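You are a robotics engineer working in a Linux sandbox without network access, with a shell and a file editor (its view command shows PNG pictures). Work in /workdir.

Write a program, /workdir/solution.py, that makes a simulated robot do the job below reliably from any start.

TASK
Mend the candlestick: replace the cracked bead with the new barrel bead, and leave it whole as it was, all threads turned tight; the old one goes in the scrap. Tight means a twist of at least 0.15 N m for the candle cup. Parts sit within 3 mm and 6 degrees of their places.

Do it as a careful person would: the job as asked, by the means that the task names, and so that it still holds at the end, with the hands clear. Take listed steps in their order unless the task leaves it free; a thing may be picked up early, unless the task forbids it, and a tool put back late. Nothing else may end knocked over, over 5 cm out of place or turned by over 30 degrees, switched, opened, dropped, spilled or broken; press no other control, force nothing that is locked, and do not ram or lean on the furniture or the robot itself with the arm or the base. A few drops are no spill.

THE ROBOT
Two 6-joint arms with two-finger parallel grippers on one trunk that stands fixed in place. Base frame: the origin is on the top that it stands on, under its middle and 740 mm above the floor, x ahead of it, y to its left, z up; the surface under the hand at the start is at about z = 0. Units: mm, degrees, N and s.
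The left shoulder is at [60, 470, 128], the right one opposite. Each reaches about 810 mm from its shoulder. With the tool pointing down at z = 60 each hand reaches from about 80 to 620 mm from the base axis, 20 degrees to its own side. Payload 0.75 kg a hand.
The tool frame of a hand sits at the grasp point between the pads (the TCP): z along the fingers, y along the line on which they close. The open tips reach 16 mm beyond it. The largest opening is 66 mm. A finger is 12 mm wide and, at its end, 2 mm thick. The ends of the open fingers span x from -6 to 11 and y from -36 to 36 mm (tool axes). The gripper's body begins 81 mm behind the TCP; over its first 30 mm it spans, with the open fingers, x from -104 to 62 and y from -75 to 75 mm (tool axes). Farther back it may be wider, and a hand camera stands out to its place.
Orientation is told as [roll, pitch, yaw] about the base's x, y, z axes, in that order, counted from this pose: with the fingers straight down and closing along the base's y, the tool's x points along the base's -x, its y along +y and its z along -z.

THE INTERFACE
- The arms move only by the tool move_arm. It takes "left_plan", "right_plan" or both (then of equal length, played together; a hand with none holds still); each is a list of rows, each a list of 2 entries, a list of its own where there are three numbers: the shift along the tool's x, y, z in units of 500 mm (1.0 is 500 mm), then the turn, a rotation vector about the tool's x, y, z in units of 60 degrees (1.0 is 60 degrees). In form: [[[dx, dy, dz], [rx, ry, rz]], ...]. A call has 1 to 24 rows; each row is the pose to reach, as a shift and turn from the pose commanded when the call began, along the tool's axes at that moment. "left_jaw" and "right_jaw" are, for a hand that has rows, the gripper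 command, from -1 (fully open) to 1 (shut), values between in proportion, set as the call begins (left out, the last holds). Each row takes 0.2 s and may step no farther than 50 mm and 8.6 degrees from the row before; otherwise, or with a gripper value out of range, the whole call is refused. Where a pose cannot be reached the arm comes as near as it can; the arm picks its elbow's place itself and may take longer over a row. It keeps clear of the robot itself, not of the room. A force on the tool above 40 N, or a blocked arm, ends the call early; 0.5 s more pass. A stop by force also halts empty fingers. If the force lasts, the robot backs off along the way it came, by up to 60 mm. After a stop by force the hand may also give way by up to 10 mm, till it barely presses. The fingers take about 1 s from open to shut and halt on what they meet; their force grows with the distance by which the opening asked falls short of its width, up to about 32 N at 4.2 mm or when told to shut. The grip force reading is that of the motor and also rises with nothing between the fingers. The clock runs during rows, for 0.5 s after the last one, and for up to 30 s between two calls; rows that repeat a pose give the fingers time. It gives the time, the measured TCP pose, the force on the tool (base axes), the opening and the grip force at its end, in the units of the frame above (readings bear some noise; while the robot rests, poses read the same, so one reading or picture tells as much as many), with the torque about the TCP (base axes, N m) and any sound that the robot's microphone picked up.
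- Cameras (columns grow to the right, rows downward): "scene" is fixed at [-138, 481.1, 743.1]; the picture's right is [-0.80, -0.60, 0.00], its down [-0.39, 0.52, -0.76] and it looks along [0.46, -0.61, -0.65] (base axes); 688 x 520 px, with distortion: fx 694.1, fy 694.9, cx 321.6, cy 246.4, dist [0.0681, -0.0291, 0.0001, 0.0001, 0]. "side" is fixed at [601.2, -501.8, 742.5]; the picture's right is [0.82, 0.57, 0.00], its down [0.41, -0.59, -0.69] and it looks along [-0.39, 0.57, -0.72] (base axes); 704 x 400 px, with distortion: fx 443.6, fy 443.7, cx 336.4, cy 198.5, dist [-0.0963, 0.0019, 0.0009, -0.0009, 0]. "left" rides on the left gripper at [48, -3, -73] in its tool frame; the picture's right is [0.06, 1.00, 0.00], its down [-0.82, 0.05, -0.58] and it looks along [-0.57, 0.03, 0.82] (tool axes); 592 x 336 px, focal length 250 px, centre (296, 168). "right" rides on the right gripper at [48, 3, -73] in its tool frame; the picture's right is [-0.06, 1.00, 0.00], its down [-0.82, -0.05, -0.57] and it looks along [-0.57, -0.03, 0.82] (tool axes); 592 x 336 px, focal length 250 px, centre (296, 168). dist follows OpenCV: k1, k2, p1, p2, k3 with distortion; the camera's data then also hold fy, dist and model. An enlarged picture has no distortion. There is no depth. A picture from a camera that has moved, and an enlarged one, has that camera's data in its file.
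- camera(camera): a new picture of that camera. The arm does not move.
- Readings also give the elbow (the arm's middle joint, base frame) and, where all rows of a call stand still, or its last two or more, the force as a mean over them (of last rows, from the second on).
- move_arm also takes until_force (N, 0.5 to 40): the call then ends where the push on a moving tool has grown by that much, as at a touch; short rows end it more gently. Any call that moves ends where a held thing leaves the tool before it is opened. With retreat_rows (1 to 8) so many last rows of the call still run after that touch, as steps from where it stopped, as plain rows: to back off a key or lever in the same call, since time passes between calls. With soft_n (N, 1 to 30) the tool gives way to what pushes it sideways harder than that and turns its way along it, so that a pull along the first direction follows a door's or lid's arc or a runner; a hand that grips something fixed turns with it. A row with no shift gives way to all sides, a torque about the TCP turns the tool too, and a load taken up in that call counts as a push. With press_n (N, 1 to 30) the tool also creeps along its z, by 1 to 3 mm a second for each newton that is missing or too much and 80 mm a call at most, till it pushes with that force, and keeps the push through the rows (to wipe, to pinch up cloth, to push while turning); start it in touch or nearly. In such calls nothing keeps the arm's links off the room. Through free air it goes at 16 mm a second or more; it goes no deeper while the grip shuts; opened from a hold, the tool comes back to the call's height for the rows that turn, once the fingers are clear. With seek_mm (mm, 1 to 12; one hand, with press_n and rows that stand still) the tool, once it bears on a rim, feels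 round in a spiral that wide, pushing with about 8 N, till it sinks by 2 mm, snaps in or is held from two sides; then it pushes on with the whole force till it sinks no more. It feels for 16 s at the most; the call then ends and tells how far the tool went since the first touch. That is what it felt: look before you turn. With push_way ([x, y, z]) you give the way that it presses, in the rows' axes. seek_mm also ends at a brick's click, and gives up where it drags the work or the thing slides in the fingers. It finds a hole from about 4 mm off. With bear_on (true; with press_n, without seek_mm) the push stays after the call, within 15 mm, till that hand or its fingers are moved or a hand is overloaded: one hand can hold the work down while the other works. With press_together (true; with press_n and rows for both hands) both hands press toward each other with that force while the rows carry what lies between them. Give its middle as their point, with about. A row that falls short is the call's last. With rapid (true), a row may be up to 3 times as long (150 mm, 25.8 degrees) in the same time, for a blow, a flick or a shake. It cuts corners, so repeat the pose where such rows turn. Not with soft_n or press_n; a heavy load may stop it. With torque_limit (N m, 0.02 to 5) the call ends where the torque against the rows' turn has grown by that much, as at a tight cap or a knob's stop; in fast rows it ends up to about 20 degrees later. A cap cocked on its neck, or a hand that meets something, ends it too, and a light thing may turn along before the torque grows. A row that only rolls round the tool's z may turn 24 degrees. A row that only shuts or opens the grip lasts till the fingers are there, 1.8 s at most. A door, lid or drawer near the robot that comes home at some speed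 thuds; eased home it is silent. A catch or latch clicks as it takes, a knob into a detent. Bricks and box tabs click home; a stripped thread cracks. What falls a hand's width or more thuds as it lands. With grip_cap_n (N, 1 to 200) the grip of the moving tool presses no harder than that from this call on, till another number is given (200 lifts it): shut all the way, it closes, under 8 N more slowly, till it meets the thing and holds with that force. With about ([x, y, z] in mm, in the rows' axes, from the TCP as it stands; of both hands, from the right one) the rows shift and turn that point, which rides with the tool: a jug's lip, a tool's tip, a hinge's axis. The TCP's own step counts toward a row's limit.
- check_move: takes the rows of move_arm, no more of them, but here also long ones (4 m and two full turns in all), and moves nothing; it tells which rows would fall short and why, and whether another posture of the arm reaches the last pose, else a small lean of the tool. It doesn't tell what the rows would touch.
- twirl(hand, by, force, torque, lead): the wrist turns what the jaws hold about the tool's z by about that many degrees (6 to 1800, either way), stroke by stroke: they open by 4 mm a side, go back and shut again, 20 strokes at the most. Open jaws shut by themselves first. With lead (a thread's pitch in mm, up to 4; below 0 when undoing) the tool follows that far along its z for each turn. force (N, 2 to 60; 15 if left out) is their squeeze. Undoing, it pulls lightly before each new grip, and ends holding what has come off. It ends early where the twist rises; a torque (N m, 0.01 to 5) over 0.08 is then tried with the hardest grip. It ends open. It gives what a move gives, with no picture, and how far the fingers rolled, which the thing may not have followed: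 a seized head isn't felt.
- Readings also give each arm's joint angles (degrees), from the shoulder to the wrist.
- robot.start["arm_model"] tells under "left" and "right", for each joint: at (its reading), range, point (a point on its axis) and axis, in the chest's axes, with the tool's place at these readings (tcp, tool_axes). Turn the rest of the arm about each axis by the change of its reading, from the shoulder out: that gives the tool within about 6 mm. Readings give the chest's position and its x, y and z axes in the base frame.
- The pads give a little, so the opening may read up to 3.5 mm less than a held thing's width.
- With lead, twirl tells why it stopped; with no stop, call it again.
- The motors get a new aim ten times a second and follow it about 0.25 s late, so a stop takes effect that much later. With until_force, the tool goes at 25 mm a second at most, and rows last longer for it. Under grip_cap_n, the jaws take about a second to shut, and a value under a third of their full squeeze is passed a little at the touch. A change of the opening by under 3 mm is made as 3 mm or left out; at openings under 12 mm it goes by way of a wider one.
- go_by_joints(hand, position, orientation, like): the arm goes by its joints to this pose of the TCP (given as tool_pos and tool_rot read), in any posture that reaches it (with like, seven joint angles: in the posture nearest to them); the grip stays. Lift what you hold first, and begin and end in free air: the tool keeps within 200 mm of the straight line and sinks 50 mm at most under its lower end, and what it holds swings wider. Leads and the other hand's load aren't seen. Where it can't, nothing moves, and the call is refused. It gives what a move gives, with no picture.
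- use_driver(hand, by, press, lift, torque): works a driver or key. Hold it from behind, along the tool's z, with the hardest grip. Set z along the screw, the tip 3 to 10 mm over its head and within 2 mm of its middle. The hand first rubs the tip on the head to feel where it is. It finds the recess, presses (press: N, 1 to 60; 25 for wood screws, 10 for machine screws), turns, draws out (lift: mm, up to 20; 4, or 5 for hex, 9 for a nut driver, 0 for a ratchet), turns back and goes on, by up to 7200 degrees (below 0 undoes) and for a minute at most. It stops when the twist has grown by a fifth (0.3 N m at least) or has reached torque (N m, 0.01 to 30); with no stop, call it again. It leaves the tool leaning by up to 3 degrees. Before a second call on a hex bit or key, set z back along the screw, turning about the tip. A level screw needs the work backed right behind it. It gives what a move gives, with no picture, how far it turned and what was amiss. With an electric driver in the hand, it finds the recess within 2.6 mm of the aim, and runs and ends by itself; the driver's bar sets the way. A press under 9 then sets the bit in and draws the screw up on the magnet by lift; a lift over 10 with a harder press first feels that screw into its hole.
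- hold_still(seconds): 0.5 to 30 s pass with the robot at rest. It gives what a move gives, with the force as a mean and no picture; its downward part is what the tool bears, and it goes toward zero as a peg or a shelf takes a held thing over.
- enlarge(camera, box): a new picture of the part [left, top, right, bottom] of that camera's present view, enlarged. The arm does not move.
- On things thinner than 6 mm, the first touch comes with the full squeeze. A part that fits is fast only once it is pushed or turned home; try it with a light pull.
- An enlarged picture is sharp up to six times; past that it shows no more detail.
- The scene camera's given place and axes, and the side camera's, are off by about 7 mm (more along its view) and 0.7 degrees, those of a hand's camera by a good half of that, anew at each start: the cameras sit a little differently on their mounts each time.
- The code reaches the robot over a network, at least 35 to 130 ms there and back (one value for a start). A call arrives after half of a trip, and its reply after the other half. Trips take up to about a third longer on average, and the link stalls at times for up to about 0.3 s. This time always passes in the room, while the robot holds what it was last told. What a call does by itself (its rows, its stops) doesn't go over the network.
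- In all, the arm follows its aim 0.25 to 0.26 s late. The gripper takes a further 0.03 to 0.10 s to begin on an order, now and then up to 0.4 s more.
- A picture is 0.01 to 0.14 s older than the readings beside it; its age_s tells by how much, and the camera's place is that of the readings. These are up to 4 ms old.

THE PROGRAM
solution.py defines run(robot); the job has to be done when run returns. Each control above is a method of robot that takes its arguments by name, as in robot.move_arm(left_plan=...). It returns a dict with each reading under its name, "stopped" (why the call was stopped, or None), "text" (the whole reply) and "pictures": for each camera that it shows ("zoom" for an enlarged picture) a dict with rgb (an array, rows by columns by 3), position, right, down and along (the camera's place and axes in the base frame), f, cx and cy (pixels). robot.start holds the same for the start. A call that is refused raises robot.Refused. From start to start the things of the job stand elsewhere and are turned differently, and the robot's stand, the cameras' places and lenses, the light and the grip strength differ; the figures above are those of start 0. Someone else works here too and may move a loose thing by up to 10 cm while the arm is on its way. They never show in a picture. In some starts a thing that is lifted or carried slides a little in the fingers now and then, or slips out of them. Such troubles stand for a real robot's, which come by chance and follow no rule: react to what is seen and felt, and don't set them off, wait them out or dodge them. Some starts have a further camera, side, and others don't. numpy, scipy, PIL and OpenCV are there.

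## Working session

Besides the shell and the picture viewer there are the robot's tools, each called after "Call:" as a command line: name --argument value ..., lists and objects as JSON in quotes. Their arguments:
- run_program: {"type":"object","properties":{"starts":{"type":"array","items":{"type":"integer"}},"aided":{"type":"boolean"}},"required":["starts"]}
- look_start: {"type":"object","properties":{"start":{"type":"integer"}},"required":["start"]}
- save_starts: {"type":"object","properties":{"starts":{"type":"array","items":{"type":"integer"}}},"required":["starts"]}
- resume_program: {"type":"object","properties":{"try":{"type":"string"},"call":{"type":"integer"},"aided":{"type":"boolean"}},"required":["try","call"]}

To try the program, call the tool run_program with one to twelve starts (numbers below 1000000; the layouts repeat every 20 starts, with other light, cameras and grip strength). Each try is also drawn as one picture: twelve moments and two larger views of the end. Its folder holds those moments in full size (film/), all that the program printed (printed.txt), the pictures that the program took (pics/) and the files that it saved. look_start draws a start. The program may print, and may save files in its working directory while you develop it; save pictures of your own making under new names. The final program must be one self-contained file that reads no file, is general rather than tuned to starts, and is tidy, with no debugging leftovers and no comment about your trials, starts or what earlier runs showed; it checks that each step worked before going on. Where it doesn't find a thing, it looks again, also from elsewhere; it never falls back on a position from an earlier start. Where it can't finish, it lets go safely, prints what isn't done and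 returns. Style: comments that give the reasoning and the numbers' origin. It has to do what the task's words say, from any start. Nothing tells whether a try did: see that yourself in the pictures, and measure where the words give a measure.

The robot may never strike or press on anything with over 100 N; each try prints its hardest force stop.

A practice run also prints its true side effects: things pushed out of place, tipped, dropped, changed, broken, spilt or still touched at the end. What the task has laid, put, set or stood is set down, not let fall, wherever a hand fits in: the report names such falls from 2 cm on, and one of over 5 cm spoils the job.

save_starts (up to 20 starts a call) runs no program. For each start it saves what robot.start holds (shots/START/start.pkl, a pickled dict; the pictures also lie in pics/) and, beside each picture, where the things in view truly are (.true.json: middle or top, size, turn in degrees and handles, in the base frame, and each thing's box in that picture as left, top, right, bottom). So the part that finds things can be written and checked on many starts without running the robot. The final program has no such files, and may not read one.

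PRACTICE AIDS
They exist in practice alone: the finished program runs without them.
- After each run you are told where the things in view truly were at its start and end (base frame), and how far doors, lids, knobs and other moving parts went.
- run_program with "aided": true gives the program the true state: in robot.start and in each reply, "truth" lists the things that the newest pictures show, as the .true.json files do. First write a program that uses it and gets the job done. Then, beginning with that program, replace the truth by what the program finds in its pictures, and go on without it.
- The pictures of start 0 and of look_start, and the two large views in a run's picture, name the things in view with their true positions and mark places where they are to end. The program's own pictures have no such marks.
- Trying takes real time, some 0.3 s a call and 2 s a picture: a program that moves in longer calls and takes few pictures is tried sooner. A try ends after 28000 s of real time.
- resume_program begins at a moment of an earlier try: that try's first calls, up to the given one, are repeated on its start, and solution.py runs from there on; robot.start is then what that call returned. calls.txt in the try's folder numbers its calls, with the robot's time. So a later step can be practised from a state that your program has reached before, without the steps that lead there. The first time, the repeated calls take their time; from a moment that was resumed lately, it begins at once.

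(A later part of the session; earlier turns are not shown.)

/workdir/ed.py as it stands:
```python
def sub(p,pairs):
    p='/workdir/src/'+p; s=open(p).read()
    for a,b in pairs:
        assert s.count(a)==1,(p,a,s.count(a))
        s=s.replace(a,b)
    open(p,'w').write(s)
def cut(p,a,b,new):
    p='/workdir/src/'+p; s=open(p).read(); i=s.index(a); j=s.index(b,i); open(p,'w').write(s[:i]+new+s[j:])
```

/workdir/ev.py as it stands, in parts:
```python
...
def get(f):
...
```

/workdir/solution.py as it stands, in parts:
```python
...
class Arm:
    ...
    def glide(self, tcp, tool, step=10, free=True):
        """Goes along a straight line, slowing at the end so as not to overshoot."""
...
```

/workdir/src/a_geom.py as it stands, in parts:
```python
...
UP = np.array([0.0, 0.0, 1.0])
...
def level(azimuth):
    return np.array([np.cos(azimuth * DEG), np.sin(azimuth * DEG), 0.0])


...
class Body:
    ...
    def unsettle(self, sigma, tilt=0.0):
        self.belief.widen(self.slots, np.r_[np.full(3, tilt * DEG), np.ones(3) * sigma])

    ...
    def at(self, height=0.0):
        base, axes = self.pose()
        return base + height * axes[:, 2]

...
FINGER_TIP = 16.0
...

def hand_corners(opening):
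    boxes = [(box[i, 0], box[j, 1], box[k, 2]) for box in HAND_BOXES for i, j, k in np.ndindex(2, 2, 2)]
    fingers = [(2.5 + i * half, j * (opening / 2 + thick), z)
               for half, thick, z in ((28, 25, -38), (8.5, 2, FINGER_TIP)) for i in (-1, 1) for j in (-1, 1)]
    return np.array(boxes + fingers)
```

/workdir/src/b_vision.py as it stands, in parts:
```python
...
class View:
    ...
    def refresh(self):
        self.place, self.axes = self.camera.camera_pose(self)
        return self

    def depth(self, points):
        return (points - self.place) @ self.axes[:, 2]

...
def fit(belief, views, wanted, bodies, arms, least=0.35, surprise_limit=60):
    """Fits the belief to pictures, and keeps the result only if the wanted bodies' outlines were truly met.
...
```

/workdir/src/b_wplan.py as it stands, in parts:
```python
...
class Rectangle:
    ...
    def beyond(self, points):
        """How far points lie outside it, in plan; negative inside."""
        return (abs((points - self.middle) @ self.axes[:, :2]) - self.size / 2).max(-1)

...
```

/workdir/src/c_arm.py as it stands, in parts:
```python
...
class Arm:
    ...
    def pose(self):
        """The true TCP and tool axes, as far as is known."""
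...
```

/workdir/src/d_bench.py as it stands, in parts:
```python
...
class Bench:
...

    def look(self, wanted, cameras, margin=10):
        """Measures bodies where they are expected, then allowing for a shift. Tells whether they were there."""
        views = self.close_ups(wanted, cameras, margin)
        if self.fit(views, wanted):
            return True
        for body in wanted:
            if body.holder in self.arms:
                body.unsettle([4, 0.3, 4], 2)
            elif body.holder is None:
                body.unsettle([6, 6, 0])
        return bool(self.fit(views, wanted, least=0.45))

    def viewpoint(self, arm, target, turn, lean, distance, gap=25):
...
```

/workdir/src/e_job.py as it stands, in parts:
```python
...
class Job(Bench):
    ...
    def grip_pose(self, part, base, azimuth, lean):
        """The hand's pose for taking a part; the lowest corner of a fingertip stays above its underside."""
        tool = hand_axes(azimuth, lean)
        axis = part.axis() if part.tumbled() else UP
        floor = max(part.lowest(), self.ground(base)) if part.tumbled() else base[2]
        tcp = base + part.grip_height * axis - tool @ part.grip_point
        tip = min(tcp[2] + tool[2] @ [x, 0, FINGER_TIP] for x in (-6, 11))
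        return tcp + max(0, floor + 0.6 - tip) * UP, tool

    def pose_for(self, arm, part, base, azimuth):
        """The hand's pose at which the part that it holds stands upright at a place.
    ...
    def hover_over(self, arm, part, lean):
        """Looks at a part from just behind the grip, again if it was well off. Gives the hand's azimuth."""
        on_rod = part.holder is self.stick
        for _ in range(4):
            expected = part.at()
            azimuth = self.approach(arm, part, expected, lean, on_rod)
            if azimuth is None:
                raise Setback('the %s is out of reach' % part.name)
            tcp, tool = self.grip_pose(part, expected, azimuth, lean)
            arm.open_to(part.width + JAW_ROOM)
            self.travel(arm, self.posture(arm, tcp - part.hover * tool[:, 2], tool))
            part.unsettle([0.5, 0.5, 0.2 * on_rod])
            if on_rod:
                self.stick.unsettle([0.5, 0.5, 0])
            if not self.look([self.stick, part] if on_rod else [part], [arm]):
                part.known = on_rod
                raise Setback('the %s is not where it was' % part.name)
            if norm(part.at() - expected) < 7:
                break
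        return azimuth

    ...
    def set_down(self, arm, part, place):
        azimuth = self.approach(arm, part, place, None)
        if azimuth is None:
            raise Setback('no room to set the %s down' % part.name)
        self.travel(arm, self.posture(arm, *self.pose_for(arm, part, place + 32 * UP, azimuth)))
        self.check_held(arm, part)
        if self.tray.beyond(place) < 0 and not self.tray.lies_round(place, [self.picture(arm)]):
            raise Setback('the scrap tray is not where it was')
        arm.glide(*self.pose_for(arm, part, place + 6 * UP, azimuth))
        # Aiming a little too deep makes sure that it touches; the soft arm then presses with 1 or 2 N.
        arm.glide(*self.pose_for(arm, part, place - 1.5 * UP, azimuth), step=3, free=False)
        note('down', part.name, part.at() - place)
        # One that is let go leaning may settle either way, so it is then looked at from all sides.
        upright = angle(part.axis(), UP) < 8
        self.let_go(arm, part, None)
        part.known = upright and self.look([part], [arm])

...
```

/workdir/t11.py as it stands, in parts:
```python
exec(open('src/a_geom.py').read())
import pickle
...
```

```bash
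cd /workdir && for s in 80 72; do echo == $s; awk '/===== take off the purple/{f=1} /===== take off the orange/{f=0} f' runs/040_start$s/log.txt | grep -v "  rr" | cut -c1-150 | tail -19; done
```

```text
== 80
[142 227] reached purple bead [ 0.3 -0.6  0.7]
[143 228]     mv r [303.2 -43.9 160.9] lean 14.9 F [0.0, 0.4, 3.0] Tz -0.12 w 28.40 lag [ 0.2  0.2  0.7  0.1  0.0 -0.0] 
[144 230]     mv r [303.8 -44.1 213.4] lean 14.7 F [1.0, -0.3, -3.0] Tz 0.07 w 28.40 lag [ 0.1  1.6  1.2  0.1 -0.0 -0.0] 
[145 230]       truth [('ead board', 300.0, -255.0, 3.0, -90.0, 0)]
[145 230]   fit [35] r ok 107/124 s1  bead [303.1 -44.2 196.5] 1.0 e[-3 -4  0] t0
[145 230] held purple bead [-0.5  0.1 -2.1] 14.92
[145 230] route right 1 1.40 [20, 25]
[146 234]     mv r [ 264.0 -190.8   54.3] lean 14.7 F [3.3, 5.0, -1.1] Tz -0.02 w 28.40 lag [ 0.5  1.2  0.3 -0.1  0.2  0.0] 
[147 234]       truth [('ead board', 300.0, -255.0, 3.0, -90.0, 0)]
[147 234]   fit [36] r ok 109/119 s0  bead [ 263.8 -190.6   37.4] 0.7 e[-3 -4  1] t1
[147 234] held purple bead [-0.5  0.1 -2.1] 15.32
[148 236]     mv r [ 264.0 -191.3   29.5] lean 15.7 F [1.8, 0.7, 1.8] Tz -0.03 w 28.40 lag [-0.2  0.0  0.5  0.0 -0.3  0.0] 
[149 238]     mv r [ 263.6 -191.1   24.3] lean 15.7 F [0.2, -1.4, 8.8] Tz -0.04 w 28.40 lag [-0.1 -0.4  0.5  0.1 -0.0  0.3] 
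[149 238] down purple bead [-0.3  0.9  1.1]
[150 239]     mv r [ 265.3 -192.1   24.2] lean 15.8 F [0.1, -3.6, 7.1] Tz 0.00 w 45.10 lag [-0.4 -0.4  0.6  0.2 -0.2 -0.3] 
[151 242]     mv r [ 257.3 -201.2   64.2] lean 15.7 F [0.8, 0.9, -3.1] Tz -0.00 w 45.30 lag [-0.1  0.9  1.1 -0.2 -0.2  0.3] 
[152 242]       truth [('ead board', 296.0, -252.0, 3.0, -90.0, 0)]
[152 242]   fit [37] r BAD 122/122 s81  bead [ 260.4 -189.5    6.0] 0.0 e[-4 -7  0] t0
[152 242]   fit [38] r ok 122/122 s16  bead [ 259.7 -188.9    6.0] 0.0 e[-4 -6  0] t0
== 72
[144 228]     mv r [347.1 -95.9 161.7] lean 15.0 F [2.6, 1.4, 1.8] Tz 0.05 w 48.80 lag [-0.2  0.2  0.5 -0.5  0.0 -0.1] 
[144 228] reached purple bead [-0.2 -0.7 -0.4]
[145 229]     mv r [346.9 -95.7 161.4] lean 15.0 F [-1.0, -3.7, 1.8] Tz 0.02 w 28.90 lag [-0.2  0.2  0.5 -0.4 -0.0 -0.0] 
[146 231]     mv r [346.3 -95.3 214.9] lean 14.8 F [2.2, 1.8, -1.9] Tz 0.09 w 28.90 lag [-0.3  1.5  1.1  0.0  0.1 -0.4] 
[147 231]       truth [('ead board', 350.0, -305.0, 3.0, -90.0, 0)]
[147 231]   fit [36] r ok 103/123 s2  bead [345.2 -96.0 196.8] 0.6 e[-9 -6  1] t0
[147 231] held purple bead [ 0.2  0.1 -1.4] 15.23
[147 231] route right 1 1.50 [20, 25]
[148 235]     mv r [ 313.8 -251.6   56.2] lean 15.0 F [4.0, 5.1, -1.7] Tz -0.04 w 28.90 lag [ 0.1  1.2 -0.1  0.2  0.5 -0.4] 
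[149 235]       truth [('ead board', 350.0, -305.0, 3.0, -90.0, 0)]
[149 235]   fit [37] r ok 99/123 s0  bead [ 313.0 -252.6   38.3] 0.7 e[-12  -7   1] t0
[149 235] held purple bead [ 0.3  0.1 -1.7] 15.62
[150 237]     mv r [ 313.0 -251.7   30.1] lean 15.9 F [1.6, 0.5, 3.4] Tz -0.01 w 28.90 lag [-0.6  0.1  0.3  0.5 -0.0 -0.5] 
[151 239]     mv r [ 313.4 -250.5   24.8] lean 16.1 F [-0.7, -1.2, 8.6] Tz 0.02 w 28.90 lag [-0.2 -0.2  0.1 -0.6  0.2  0.3] 
[151 239] down purple bead [1.0 1.1 0.9]
[152 240]     mv r [ 313.9 -251.1   23.5] lean 16.0 F [1.4, -0.9, 6.4] Tz 0.01 w 44.50 lag [-0.3  0.1  0.1 -0.7  0.0  0.2] 
[153 242]     mv r [ 302.9 -258.4   62.1] lean 15.5 F [0.4, 0.5, -5.1] Tz 0.05 w 44.90 lag [-0.4  1.1  1.2  0.3  0.0 -0.6] 
[154 242]       truth [('ead board', 347.0, -302.0, 3.0, -90.0, 0)]
[154 242]   fit [38] r ok 119/121 s45  bead [ 311.1 -248.2    6.0] 0.0 e[-11  -7   0] t0
```

```bash
cd /workdir && export OMP_NUM_THREADS=1 OPENBLAS_NUM_THREADS=1 && cat > t23.py <<'EOF'
import ev,glob,sys,collections,numpy as np
from multiprocessing import Pool
G=ev.G; G['note']=lambda *a:None
def kind(f):
    s,views,w,o=ev.get(f)
    return len(w)==1 and len(views)==1 and w[0].holder is None and w[0] is not s.stick and views[0].camera in s.arms and not o and views[0].refresh().depth(w[0].at())<190
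def one(f):
    if not kind(f): return None
    s,views,w,o=ev.get(f); p=w[0]
    if not s.fit(views,w,surprise_limit=200): return None
    true=p.at(); out=[]
    for r in 4,7,11:
        for a in 0,72,144,216,288:
            s,views,w,o=ev.get(f); p=w[0]; s.belief.x[p.slots[3:]]+=(true-p.at())*[1,1,0]+r*G['level'](a)
            ok=s.fit(views,w)
            if not ok: p.unsettle([6,6,0]); ok=s.fit(views,w,least=.45)
            out.append((r,'miss' if not ok else 'ok' if G['norm'](p.at()-true)<1.5 else 'WRONG'))
    return p.name,f,out
files=[f for g in sys.argv[1:] for f in sorted(glob.glob(g))]
by=collections.defaultdict(collections.Counter)
for r in Pool(2).imap(one,files):
    if r:
        for k in r[2]: by[r[0]][k]+=1
        bad=[k for k in r[2] if k[1]!='ok']
        if len(bad)>2 or any(k[1]=='WRONG' for k in bad): print(r[0],r[1],''.join(k[1][0] for k in r[2]))
for n in by: print(n,sorted(by[n].items()))
EOF
time python3 t23.py 'runs/040_start[78][024]/fits/*.pkl' 'runs/040_start68/fits/*.pkl'
```

```text
candle cup runs/040_start72/fits/030.pkl oooooWWmmmWWmmm
spacer runs/040_start72/fits/046.pkl oooooWooooWoooo
cracked bead runs/040_start72/fits/050.pkl WWWWoWWWWWWWWWW
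new bead runs/040_start72/fits/051.pkl WWWWoWWWWWWWWWW
spacer runs/040_start72/fits/059.pkl oooooWooooooooo
purple bead runs/040_start72/fits/156.pkl oWoWWoooooooooo
drip pan runs/040_start72/fits/164.pkl oWWooWWWWWWWWWW
candle cup runs/040_start72/fits/172.pkl WWWWWWmmmmWmmmm
candle cup runs/040_start74/fits/059.pkl oooooooooooWooo
purple bead runs/040_start74/fits/067.pkl ooWoooWoooooooo
cracked bead runs/040_start74/fits/080.pkl oWooooWoWWoWoWo
cracked bead runs/040_start74/fits/081.pkl WWWoWWWWWWoWWWW
cracked bead runs/040_start74/fits/084.pkl oWoWWoWWWWooooo
new bead runs/040_start74/fits/085.pkl WWWWoWWWWWWWWWW
orange bead runs/040_start74/fits/101.pkl ooooooWoooooooo
purple bead runs/040_start74/fits/109.pkl oooooWooooooooo
drip pan runs/040_start74/fits/117.pkl oWWoooWoooooooo
candle cup runs/040_start74/fits/125.pkl oWWoooooooooooo
candle cup runs/040_start80/fits/029.pkl ooooommmmmWmmmm
cracked bead runs/040_start80/fits/050.pkl oWooooWoWWooooo
cracked bead runs/040_start80/fits/051.pkl oWWWWoWWWWoWWWW
cracked bead runs/040_start80/fits/054.pkl WoWWWWoWWWWWooo
new bead runs/040_start80/fits/055.pkl WWWWWWWWWWWWWWW
purple bead runs/040_start80/fits/079.pkl ooooooWoooooooo
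drip pan runs/040_start80/fits/087.pkl oWWWoooWooooWoo
candle cup runs/040_start80/fits/095.pkl oWWWommmmmmmmmm
cracked bead runs/040_start84/fits/118.pkl WWWWWWWWWWWWWWo
new bead runs/040_start84/fits/119.pkl oWoooWWWWWooooo
spacer runs/040_start84/fits/127.pkl WWWWWooWWoooWWo
orange bead runs/040_start84/fits/135.pkl oWooooooooooooo
purple bead runs/040_start84/fits/143.pkl oooWooooooooooo
drip pan runs/040_start84/fits/151.pkl oWWooooWooooooo
candle cup runs/040_start84/fits/159.pkl oWWooooooommooo
candle cup runs/040_start68/fits/029.pkl ooooommmmmmmmmm
spacer runs/040_start68/fits/045.pkl ooWWoooWWoooooo
cracked bead runs/040_start68/fits/050.pkl WoWWooWWWoooooo
new bead runs/040_start68/fits/051.pkl WWWWWWWWWWWWWWo
drip pan runs/040_start68/fits/083.pkl ooWWooooooooooo
candle cup runs/040_start68/fits/091.pkl oWWWommmmmmmmmm
candle cup [((4, 'WRONG'), 15), ((4, 'ok'), 35), ((7, 'WRONG'), 3), ((7, 'miss'), 27), ((7, 'ok'), 20), ((11, 'WRONG'), 5), ((11, 'miss'), 28), ((11, 'ok'), 17)]
drip pan [((4, 'WRONG'), 11), ((4, 'ok'), 39), ((7, 'WRONG'), 8), ((7, 'ok'), 42), ((11, 'WRONG'), 6), ((11, 'ok'), 44)]
purple bead [((4, 'WRONG'), 5), ((4, 'ok'), 45), ((7, 'WRONG'), 3), ((7, 'ok'), 47), ((11, 'ok'), 50)]
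orange bead [((4, 'WRONG'), 1), ((4, 'ok'), 49), ((7, 'WRONG'), 1), ((7, 'ok'), 49), ((11, 'ok'), 50)]
spacer [((4, 'WRONG'), 7), ((4, 'ok'), 38), ((7, 'WRONG'), 6), ((7, 'ok'), 39), ((11, 'WRONG'), 3), ((11, 'ok'), 42)]
cracked bead [((4, 'WRONG'), 29), ((4, 'ok'), 16), ((7, 'WRONG'), 36), ((7, 'ok'), 9), ((11, 'WRONG'), 21), ((11, 'ok'), 24)]
new bead [((4, 'WRONG'), 19), ((4, 'ok'), 6), ((7, 'WRONG'), 25), ((11, 'WRONG'), 19), ((11, 'ok'), 6)]
real	1m7.297s
user	2m10.071s
sys	0m0.747s
```

```bash
cd /workdir && export OMP_NUM_THREADS=1 OPENBLAS_NUM_THREADS=1 && cat > t23.py <<'EOF'
import ev,glob,sys,collections,numpy as np
from multiprocessing import Pool
G=ev.G; G['note']=lambda *a:None
def kind(f):
    s,views,w,o=ev.get(f)
    return len(w)==1 and len(views)==1 and w[0].holder is None and w[0] is not s.stick and views[0].camera in s.arms and not o and views[0].refresh().depth(w[0].at())<190
def rel(p,v):
    tcp,tool=v.camera.pose(); return tool.T@(p.at(p.height/2)-tcp)
def look(s,views,w):
    s.close_ups=lambda *a,**k:views
    return s.look(w,None)
def one(f):
    if not kind(f): return None
    s,views,w,o=ev.get(f); p=w[0]
    if not s.fit(views,w,surprise_limit=200): return None
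    true=p.at(); tr=rel(p,views[0]); out=[]
    for r in 4,7,11:
        for a in 0,72,144,216,288:
            s,views,w,o=ev.get(f); p=w[0]; s.belief.x[p.slots[3:]]+=(true-p.at())*[1,1,0]+r*G['level'](a)
            ok=look(s,views,w)
            out.append((r,G['norm'](rel(p,views[0])-tr) if ok else -1))
    return p.name,f,out
files=[f for g in sys.argv[1:] for f in sorted(glob.glob(g))]
by=collections.defaultdict(list)
for r in Pool(2).imap(one,files):
    if r:
        by[r[0]]+=r[2]
        if any(k[1]>2.5 for k in r[2]): print(r[0],r[1][9:],' '.join('-' if k[1]<0 else '%.0f'%k[1] for k in r[2]))
for n,a in by.items():
    a=np.array(a); print('%-13s'%n,*['| %2d mm: miss %2d >1.5 %2d >2.5 %2d of %d'%(r,(e<0).sum(),(e>1.5).sum(),(e>2.5).sum(),len(e)) for r in (4,7,11) for e in [a[a[:,0]==r,1]]])
EOF
time python3 t23.py 'runs/040_start[78][024]/fits/*.pkl' 'runs/040_start68/fits/*.pkl'
```

```text
candle cup start72/fits/030.pkl 1 0 0 0 0 7 7 - - - 7 8 - - -
spacer start72/fits/046.pkl 1 0 0 0 0 6 0 0 1 0 7 0 0 0 0
cracked bead start72/fits/050.pkl 3 2 2 3 0 5 4 3 6 2 7 3 2 9 3
spacer start72/fits/059.pkl 1 0 0 0 0 4 0 0 0 0 0 0 0 0 0
candle cup start72/fits/172.pkl 0 0 0 0 0 7 - - - - 8 - - - -
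candle cup start74/fits/059.pkl 0 0 0 0 0 0 0 0 0 0 0 9 0 0 0
cracked bead start74/fits/080.pkl 1 1 1 1 1 0 2 0 2 2 0 6 0 7 0
cracked bead start74/fits/084.pkl 1 2 1 2 3 1 3 3 3 5 1 1 1 1 1
candle cup start80/fits/029.pkl 0 0 0 0 0 - - - - - 8 - - - -
cracked bead start80/fits/050.pkl 1 2 1 0 1 1 4 1 1 2 1 1 1 1 1
cracked bead start80/fits/054.pkl 3 1 2 2 1 5 1 3 4 2 2 2 1 1 1
cracked bead start84/fits/118.pkl 3 4 3 3 4 5 6 4 5 6 3 3 3 3 0
cracked bead start68/fits/050.pkl 3 1 2 3 0 1 3 4 5 1 1 1 0 0 1
candle cup    |  4 mm: miss  0 >1.5  0 >2.5  0 of 50 |  7 mm: miss 27 >1.5  3 >2.5  3 of 50 | 11 mm: miss 28 >1.5  5 >2.5  5 of 50
drip pan      |  4 mm: miss  0 >1.5  0 >2.5  0 of 50 |  7 mm: miss  0 >1.5  0 >2.5  0 of 50 | 11 mm: miss  0 >1.5  0 >2.5  0 of 50
purple bead   |  4 mm: miss  0 >1.5  0 >2.5  0 of 50 |  7 mm: miss  0 >1.5  0 >2.5  0 of 50 | 11 mm: miss  0 >1.5  0 >2.5  0 of 50
orange bead   |  4 mm: miss  0 >1.5  0 >2.5  0 of 50 |  7 mm: miss  0 >1.5  0 >2.5  0 of 50 | 11 mm: miss  0 >1.5  0 >2.5  0 of 50
spacer        |  4 mm: miss  0 >1.5  0 >2.5  0 of 45 |  7 mm: miss  0 >1.5  2 >2.5  2 of 45 | 11 mm: miss  0 >1.5  1 >2.5  1 of 45
cracked bead  |  4 mm: miss  0 >1.5 19 >2.5 11 of 45 |  7 mm: miss  0 >1.5 26 >2.5 20 of 45 | 11 mm: miss  0 >1.5 13 >2.5 10 of 45
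new bead      |  4 mm: miss  0 >1.5  0 >2.5  0 of 25 |  7 mm: miss  0 >1.5  2 >2.5  0 of 25 | 11 mm: miss  0 >1.5  6 >2.5  0 of 25
real	1m9.502s
user	2m14.763s
sys	0m0.718s
```

```bash
cd /workdir && export OMP_NUM_THREADS=1 OPENBLAS_NUM_THREADS=1 && cat > t24.py <<'EOF'
import ev,glob,sys,collections,numpy as np
from multiprocessing import Pool
G=ev.G; last={}
def note(kind,*a):
    if kind=='fit' and a[4]: m=list(a[5].values())[0]; last['s']=m[0]/max(m[1],20)
G['note']=note
def kind(f):
    try: s,views,w,o=ev.get(f)
    except Exception: return False
    return len(w)==1 and len(views)==1 and w[0].holder is None and w[0] is not s.stick and views[0].camera in s.arms and not o and views[0].refresh().depth(w[0].at())<190 and s.tray.beyond(w[0].at())>0
def rel(p,v):
    tcp,tool=v.camera.pose(); return tool.T@(p.at(p.height/2)-tcp)
def look(s,views,w):
    s.close_ups=lambda *a,**k:views
    return s.look(w,None)
def one(f):
    if not kind(f): return None
    s,views,w,o=ev.get(f); p=w[0]
    if not s.fit(views,w,surprise_limit=200): return None
    true=p.at(); tr=rel(p,views[0]); out=[(0,0,last['s'])]
    for r in 4,7,11:
        for a in 0,120,240:
            s,views,w,o=ev.get(f); p=w[0]; s.belief.x[p.slots[3:]]+=(true-p.at())*[1,1,0]+r*G['level'](a+r*17)
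            ok=look(s,views,w)
            out.append((r,G['norm'](rel(p,views[0])-tr) if ok else -1,last['s']))
    return p.name,f,out
files=[f for g in sys.argv[1:] for f in sorted(glob.glob(g))]
by=collections.defaultdict(list)
for r in Pool(2).imap(one,files):
    if r: by[r[0]]+=r[2]
for n,a in by.items():
    a=np.array(a); print('%-13s'%n,'true shares',np.sort(a[a[:,0]==0,2])[:6].round(2).tolist(),'n',(a[:,0]==0).sum(),'miss',(a[:,1]<0).sum(),'false:',['%.0fmm@%.2f'%(e,s) for r,e,s in a[np.argsort(-a[:,2])] if e>3][:9])
EOF
time python3 t24.py 'runs/040_start*/fits/*.pkl' 'runs/034_start4[138]/fits/*.pkl' 'runs/034_start5[24]/fits/*.pkl'  'runs/027_start3[018]/fits/*.pkl'
```

```text
candle cup    true shares [0.78, 0.78, 0.78, 0.79, 0.8, 0.81] n 26 miss 63 false: ['8mm@0.44', '7mm@0.43', '9mm@0.42', '7mm@0.42']
drip pan      true shares [0.85, 0.86, 0.86, 0.88, 0.88, 0.88] n 26 miss 0 false: []
purple bead   true shares [0.97, 0.97, 0.97, 0.98, 0.98, 0.98] n 26 miss 0 false: []
orange bead   true shares [0.75, 0.86, 0.96, 0.96, 0.96, 0.96] n 27 miss 0 false: []
spacer        true shares [0.91, 0.91, 0.91, 0.91, 0.92, 0.92] n 25 miss 0 false: ['6mm@0.44', '6mm@0.39']
new bead      true shares [0.78, 0.8, 0.81, 0.84, 0.85, 0.85] n 13 miss 0 false: ['4mm@0.77', '3mm@0.40', '8mm@0.39']
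cracked bead  true shares [0.77, 0.81, 0.84, 0.84, 0.85, 0.86] n 8 miss 0 false: ['4mm@0.56', '4mm@0.45', '3mm@0.44', '6mm@0.36']
real	1m42.814s
user	3m18.885s
sys	0m1.960s
```

```bash
cd /workdir && for r in runs/02[6-9]* runs/03[0-6]* runs/040*; do awk -v r=$r '/  fit /{line=$0} / reached /{print r, line}' $r/log.txt; done | grep -v "stick" | awk '{for(i=1;i<=NF;i++) if($i~/^[0-9]+\/[0-9]+$/){split($i,a,"/"); printf "%.2f %s\n", a[1]/(a[2]>20?a[2]:20), $0; break}}' | sort -n | head -14 | cut -c1-150
```

```text
0.59 runs/033_start36 [273 436]   fit [11] r ok 70/119 s7  bead [ 228.2 -308.1    6.0] 0.0 e[-1  0 -2] t96
0.61 runs/033_start36 [241 385]   fit [1] r ok 79/129 s9  bead [ 227.0 -298.6    6.0] 0.0 e[-5 -1  0] t0
0.70 runs/033_start36 [414 650]   fit [63] r ok 89/127 s2  bead [ 287.8 -374.4    6.0] 0.0 e[-4 -1  0] t180
0.71 runs/026_start39 [215 374]   fit [54] r ok 88/124 s2  bead [287.1  45.8  -0.0] 0.0 e[ 0 -2  0] t0
0.75 runs/026_start33 [217 345]   fit [58] r ok 88/117 s3  bead [257.0 -99.6  -0.0] 0.0 e[-7  0  0] t0
0.76 runs/031_start36 [506 830]   fit [87] r ok 103/136 s43 e cup [ 382.4 -272.9   17.8] 86.1 e[-1 -3 -2] t90
0.76 runs/040_start68 [195 318]   fit [51] r ok 96/126 s3  bead [409.6  21.7  -0.0] 0.0 e[-3 -2  0] t0
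0.77 runs/034_start54 [319 583]   fit [93] l ok 99/128 s2  bead [204.6   3.5  -0.0] 0.0 e[0 3 0] t0
0.78 runs/026_start22 [214 347]   fit [58] r ok 93/119 s5  bead [ 219.4 -122.8   -0.0] 0.0 e[-3  1  0] t0
0.78 runs/033_start36 [567 861]   fit [156] r ok 89/114 s6 e cup [ 377.2 -298.3    6.0] 0.0 e[-2 -2  0] t0
0.79 runs/034_start55 [355 569]   fit [127] r ok 91/115 s6 e cup [ 409.2 -285.8    6.0] 0.0 e[ 0 -1  0] t0
0.79 runs/035_start57 [521 895]   fit [113] r ok 123/155 s1 p pan [ 413.7 -316.6    6.0] 0.0 e[-2 -2  0] t0
0.79 runs/040_start72 [200 323]   fit [51] r ok 99/126 s1  bead [317.4 109.5  -0.0] 0.0 e[-4 -4  0] t0
0.80 runs/026_start26 [202 340]   fit [54] r ok 102/127 s3  bead [156.6   2.2  -0.0] 0.0 e[-6  1  0] t0
```

```bash
cd /workdir && python3 - <<'EOF'
from ed import *
sub('a_geom.py',[
("""def hand_corners(opening):
""","""def clear_of_floor(tcp, tool, floor):
    \"\"\"A hand's pose, raised if need be to keep the fingertips' lowest corner just above a level.\"\"\"
    tip = min(tcp[2] + tool[2] @ [x, 0, FINGER_TIP] for x in (-6, 11))
    return tcp + max(0, floor + 0.6 - tip) * UP, tool


def hand_corners(opening):
""")])
sub('d_bench.py',[
("""    def look(self, wanted, cameras, margin=10):
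""","""    def look(self, wanted, cameras, margin=10, least=0.35):
"""),
("""        if self.fit(views, wanted):
            return True
""","""        if self.fit(views, wanted, least=least):
            return True
"""),
("""        return bool(self.fit(views, wanted, least=0.45))
""","""        return bool(self.fit(views, wanted, least=max(least, 0.45)))
""")])
sub('e_job.py',[
("""        \"\"\"The hand's pose for taking a part; the lowest corner of a fingertip stays above its underside.\"\"\"
""","""        \"\"\"The hand's pose for taking a part; the fingertips stay above its underside.\"\"\"
"""),
("""        tcp = base + part.grip_height * axis - tool @ part.grip_point
        tip = min(tcp[2] + tool[2] @ [x, 0, FINGER_TIP] for x in (-6, 11))
        return tcp + max(0, floor + 0.6 - tip) * UP, tool
""","""        return clear_of_floor(base + part.grip_height * axis - tool @ part.grip_point, tool, floor)
"""),
("""            if not self.look([self.stick, part] if on_rod else [part], [arm]):
""","""            # On the table its whole outline is in view, so a fit that meets under half has caught a wrong edge.
            if not (self.look([self.stick, part], [arm]) if on_rod else self.look([part], [arm], least=0.5)):
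"""),
("""        arm.glide(*self.pose_for(arm, part, place - 1.5 * UP, azimuth), step=3, free=False)
""","""        # The fingertips must not press, though, or they would drag the board along as they open.
        tcp, tool = self.pose_for(arm, part, place - 1.5 * UP, azimuth)
        arm.glide(*clear_of_floor(tcp, tool, place[2]), step=3, free=False)
""")])
EOF
python3 fin.py && python3 -m py_compile solution.py && md5sum solution.py && cp solution.py final_041.py
```

```text
unused camera_pose view
unused attrs set()
2070 lines; long: []
d3dd0edc1143245344bf3579f117b772  solution.py
```

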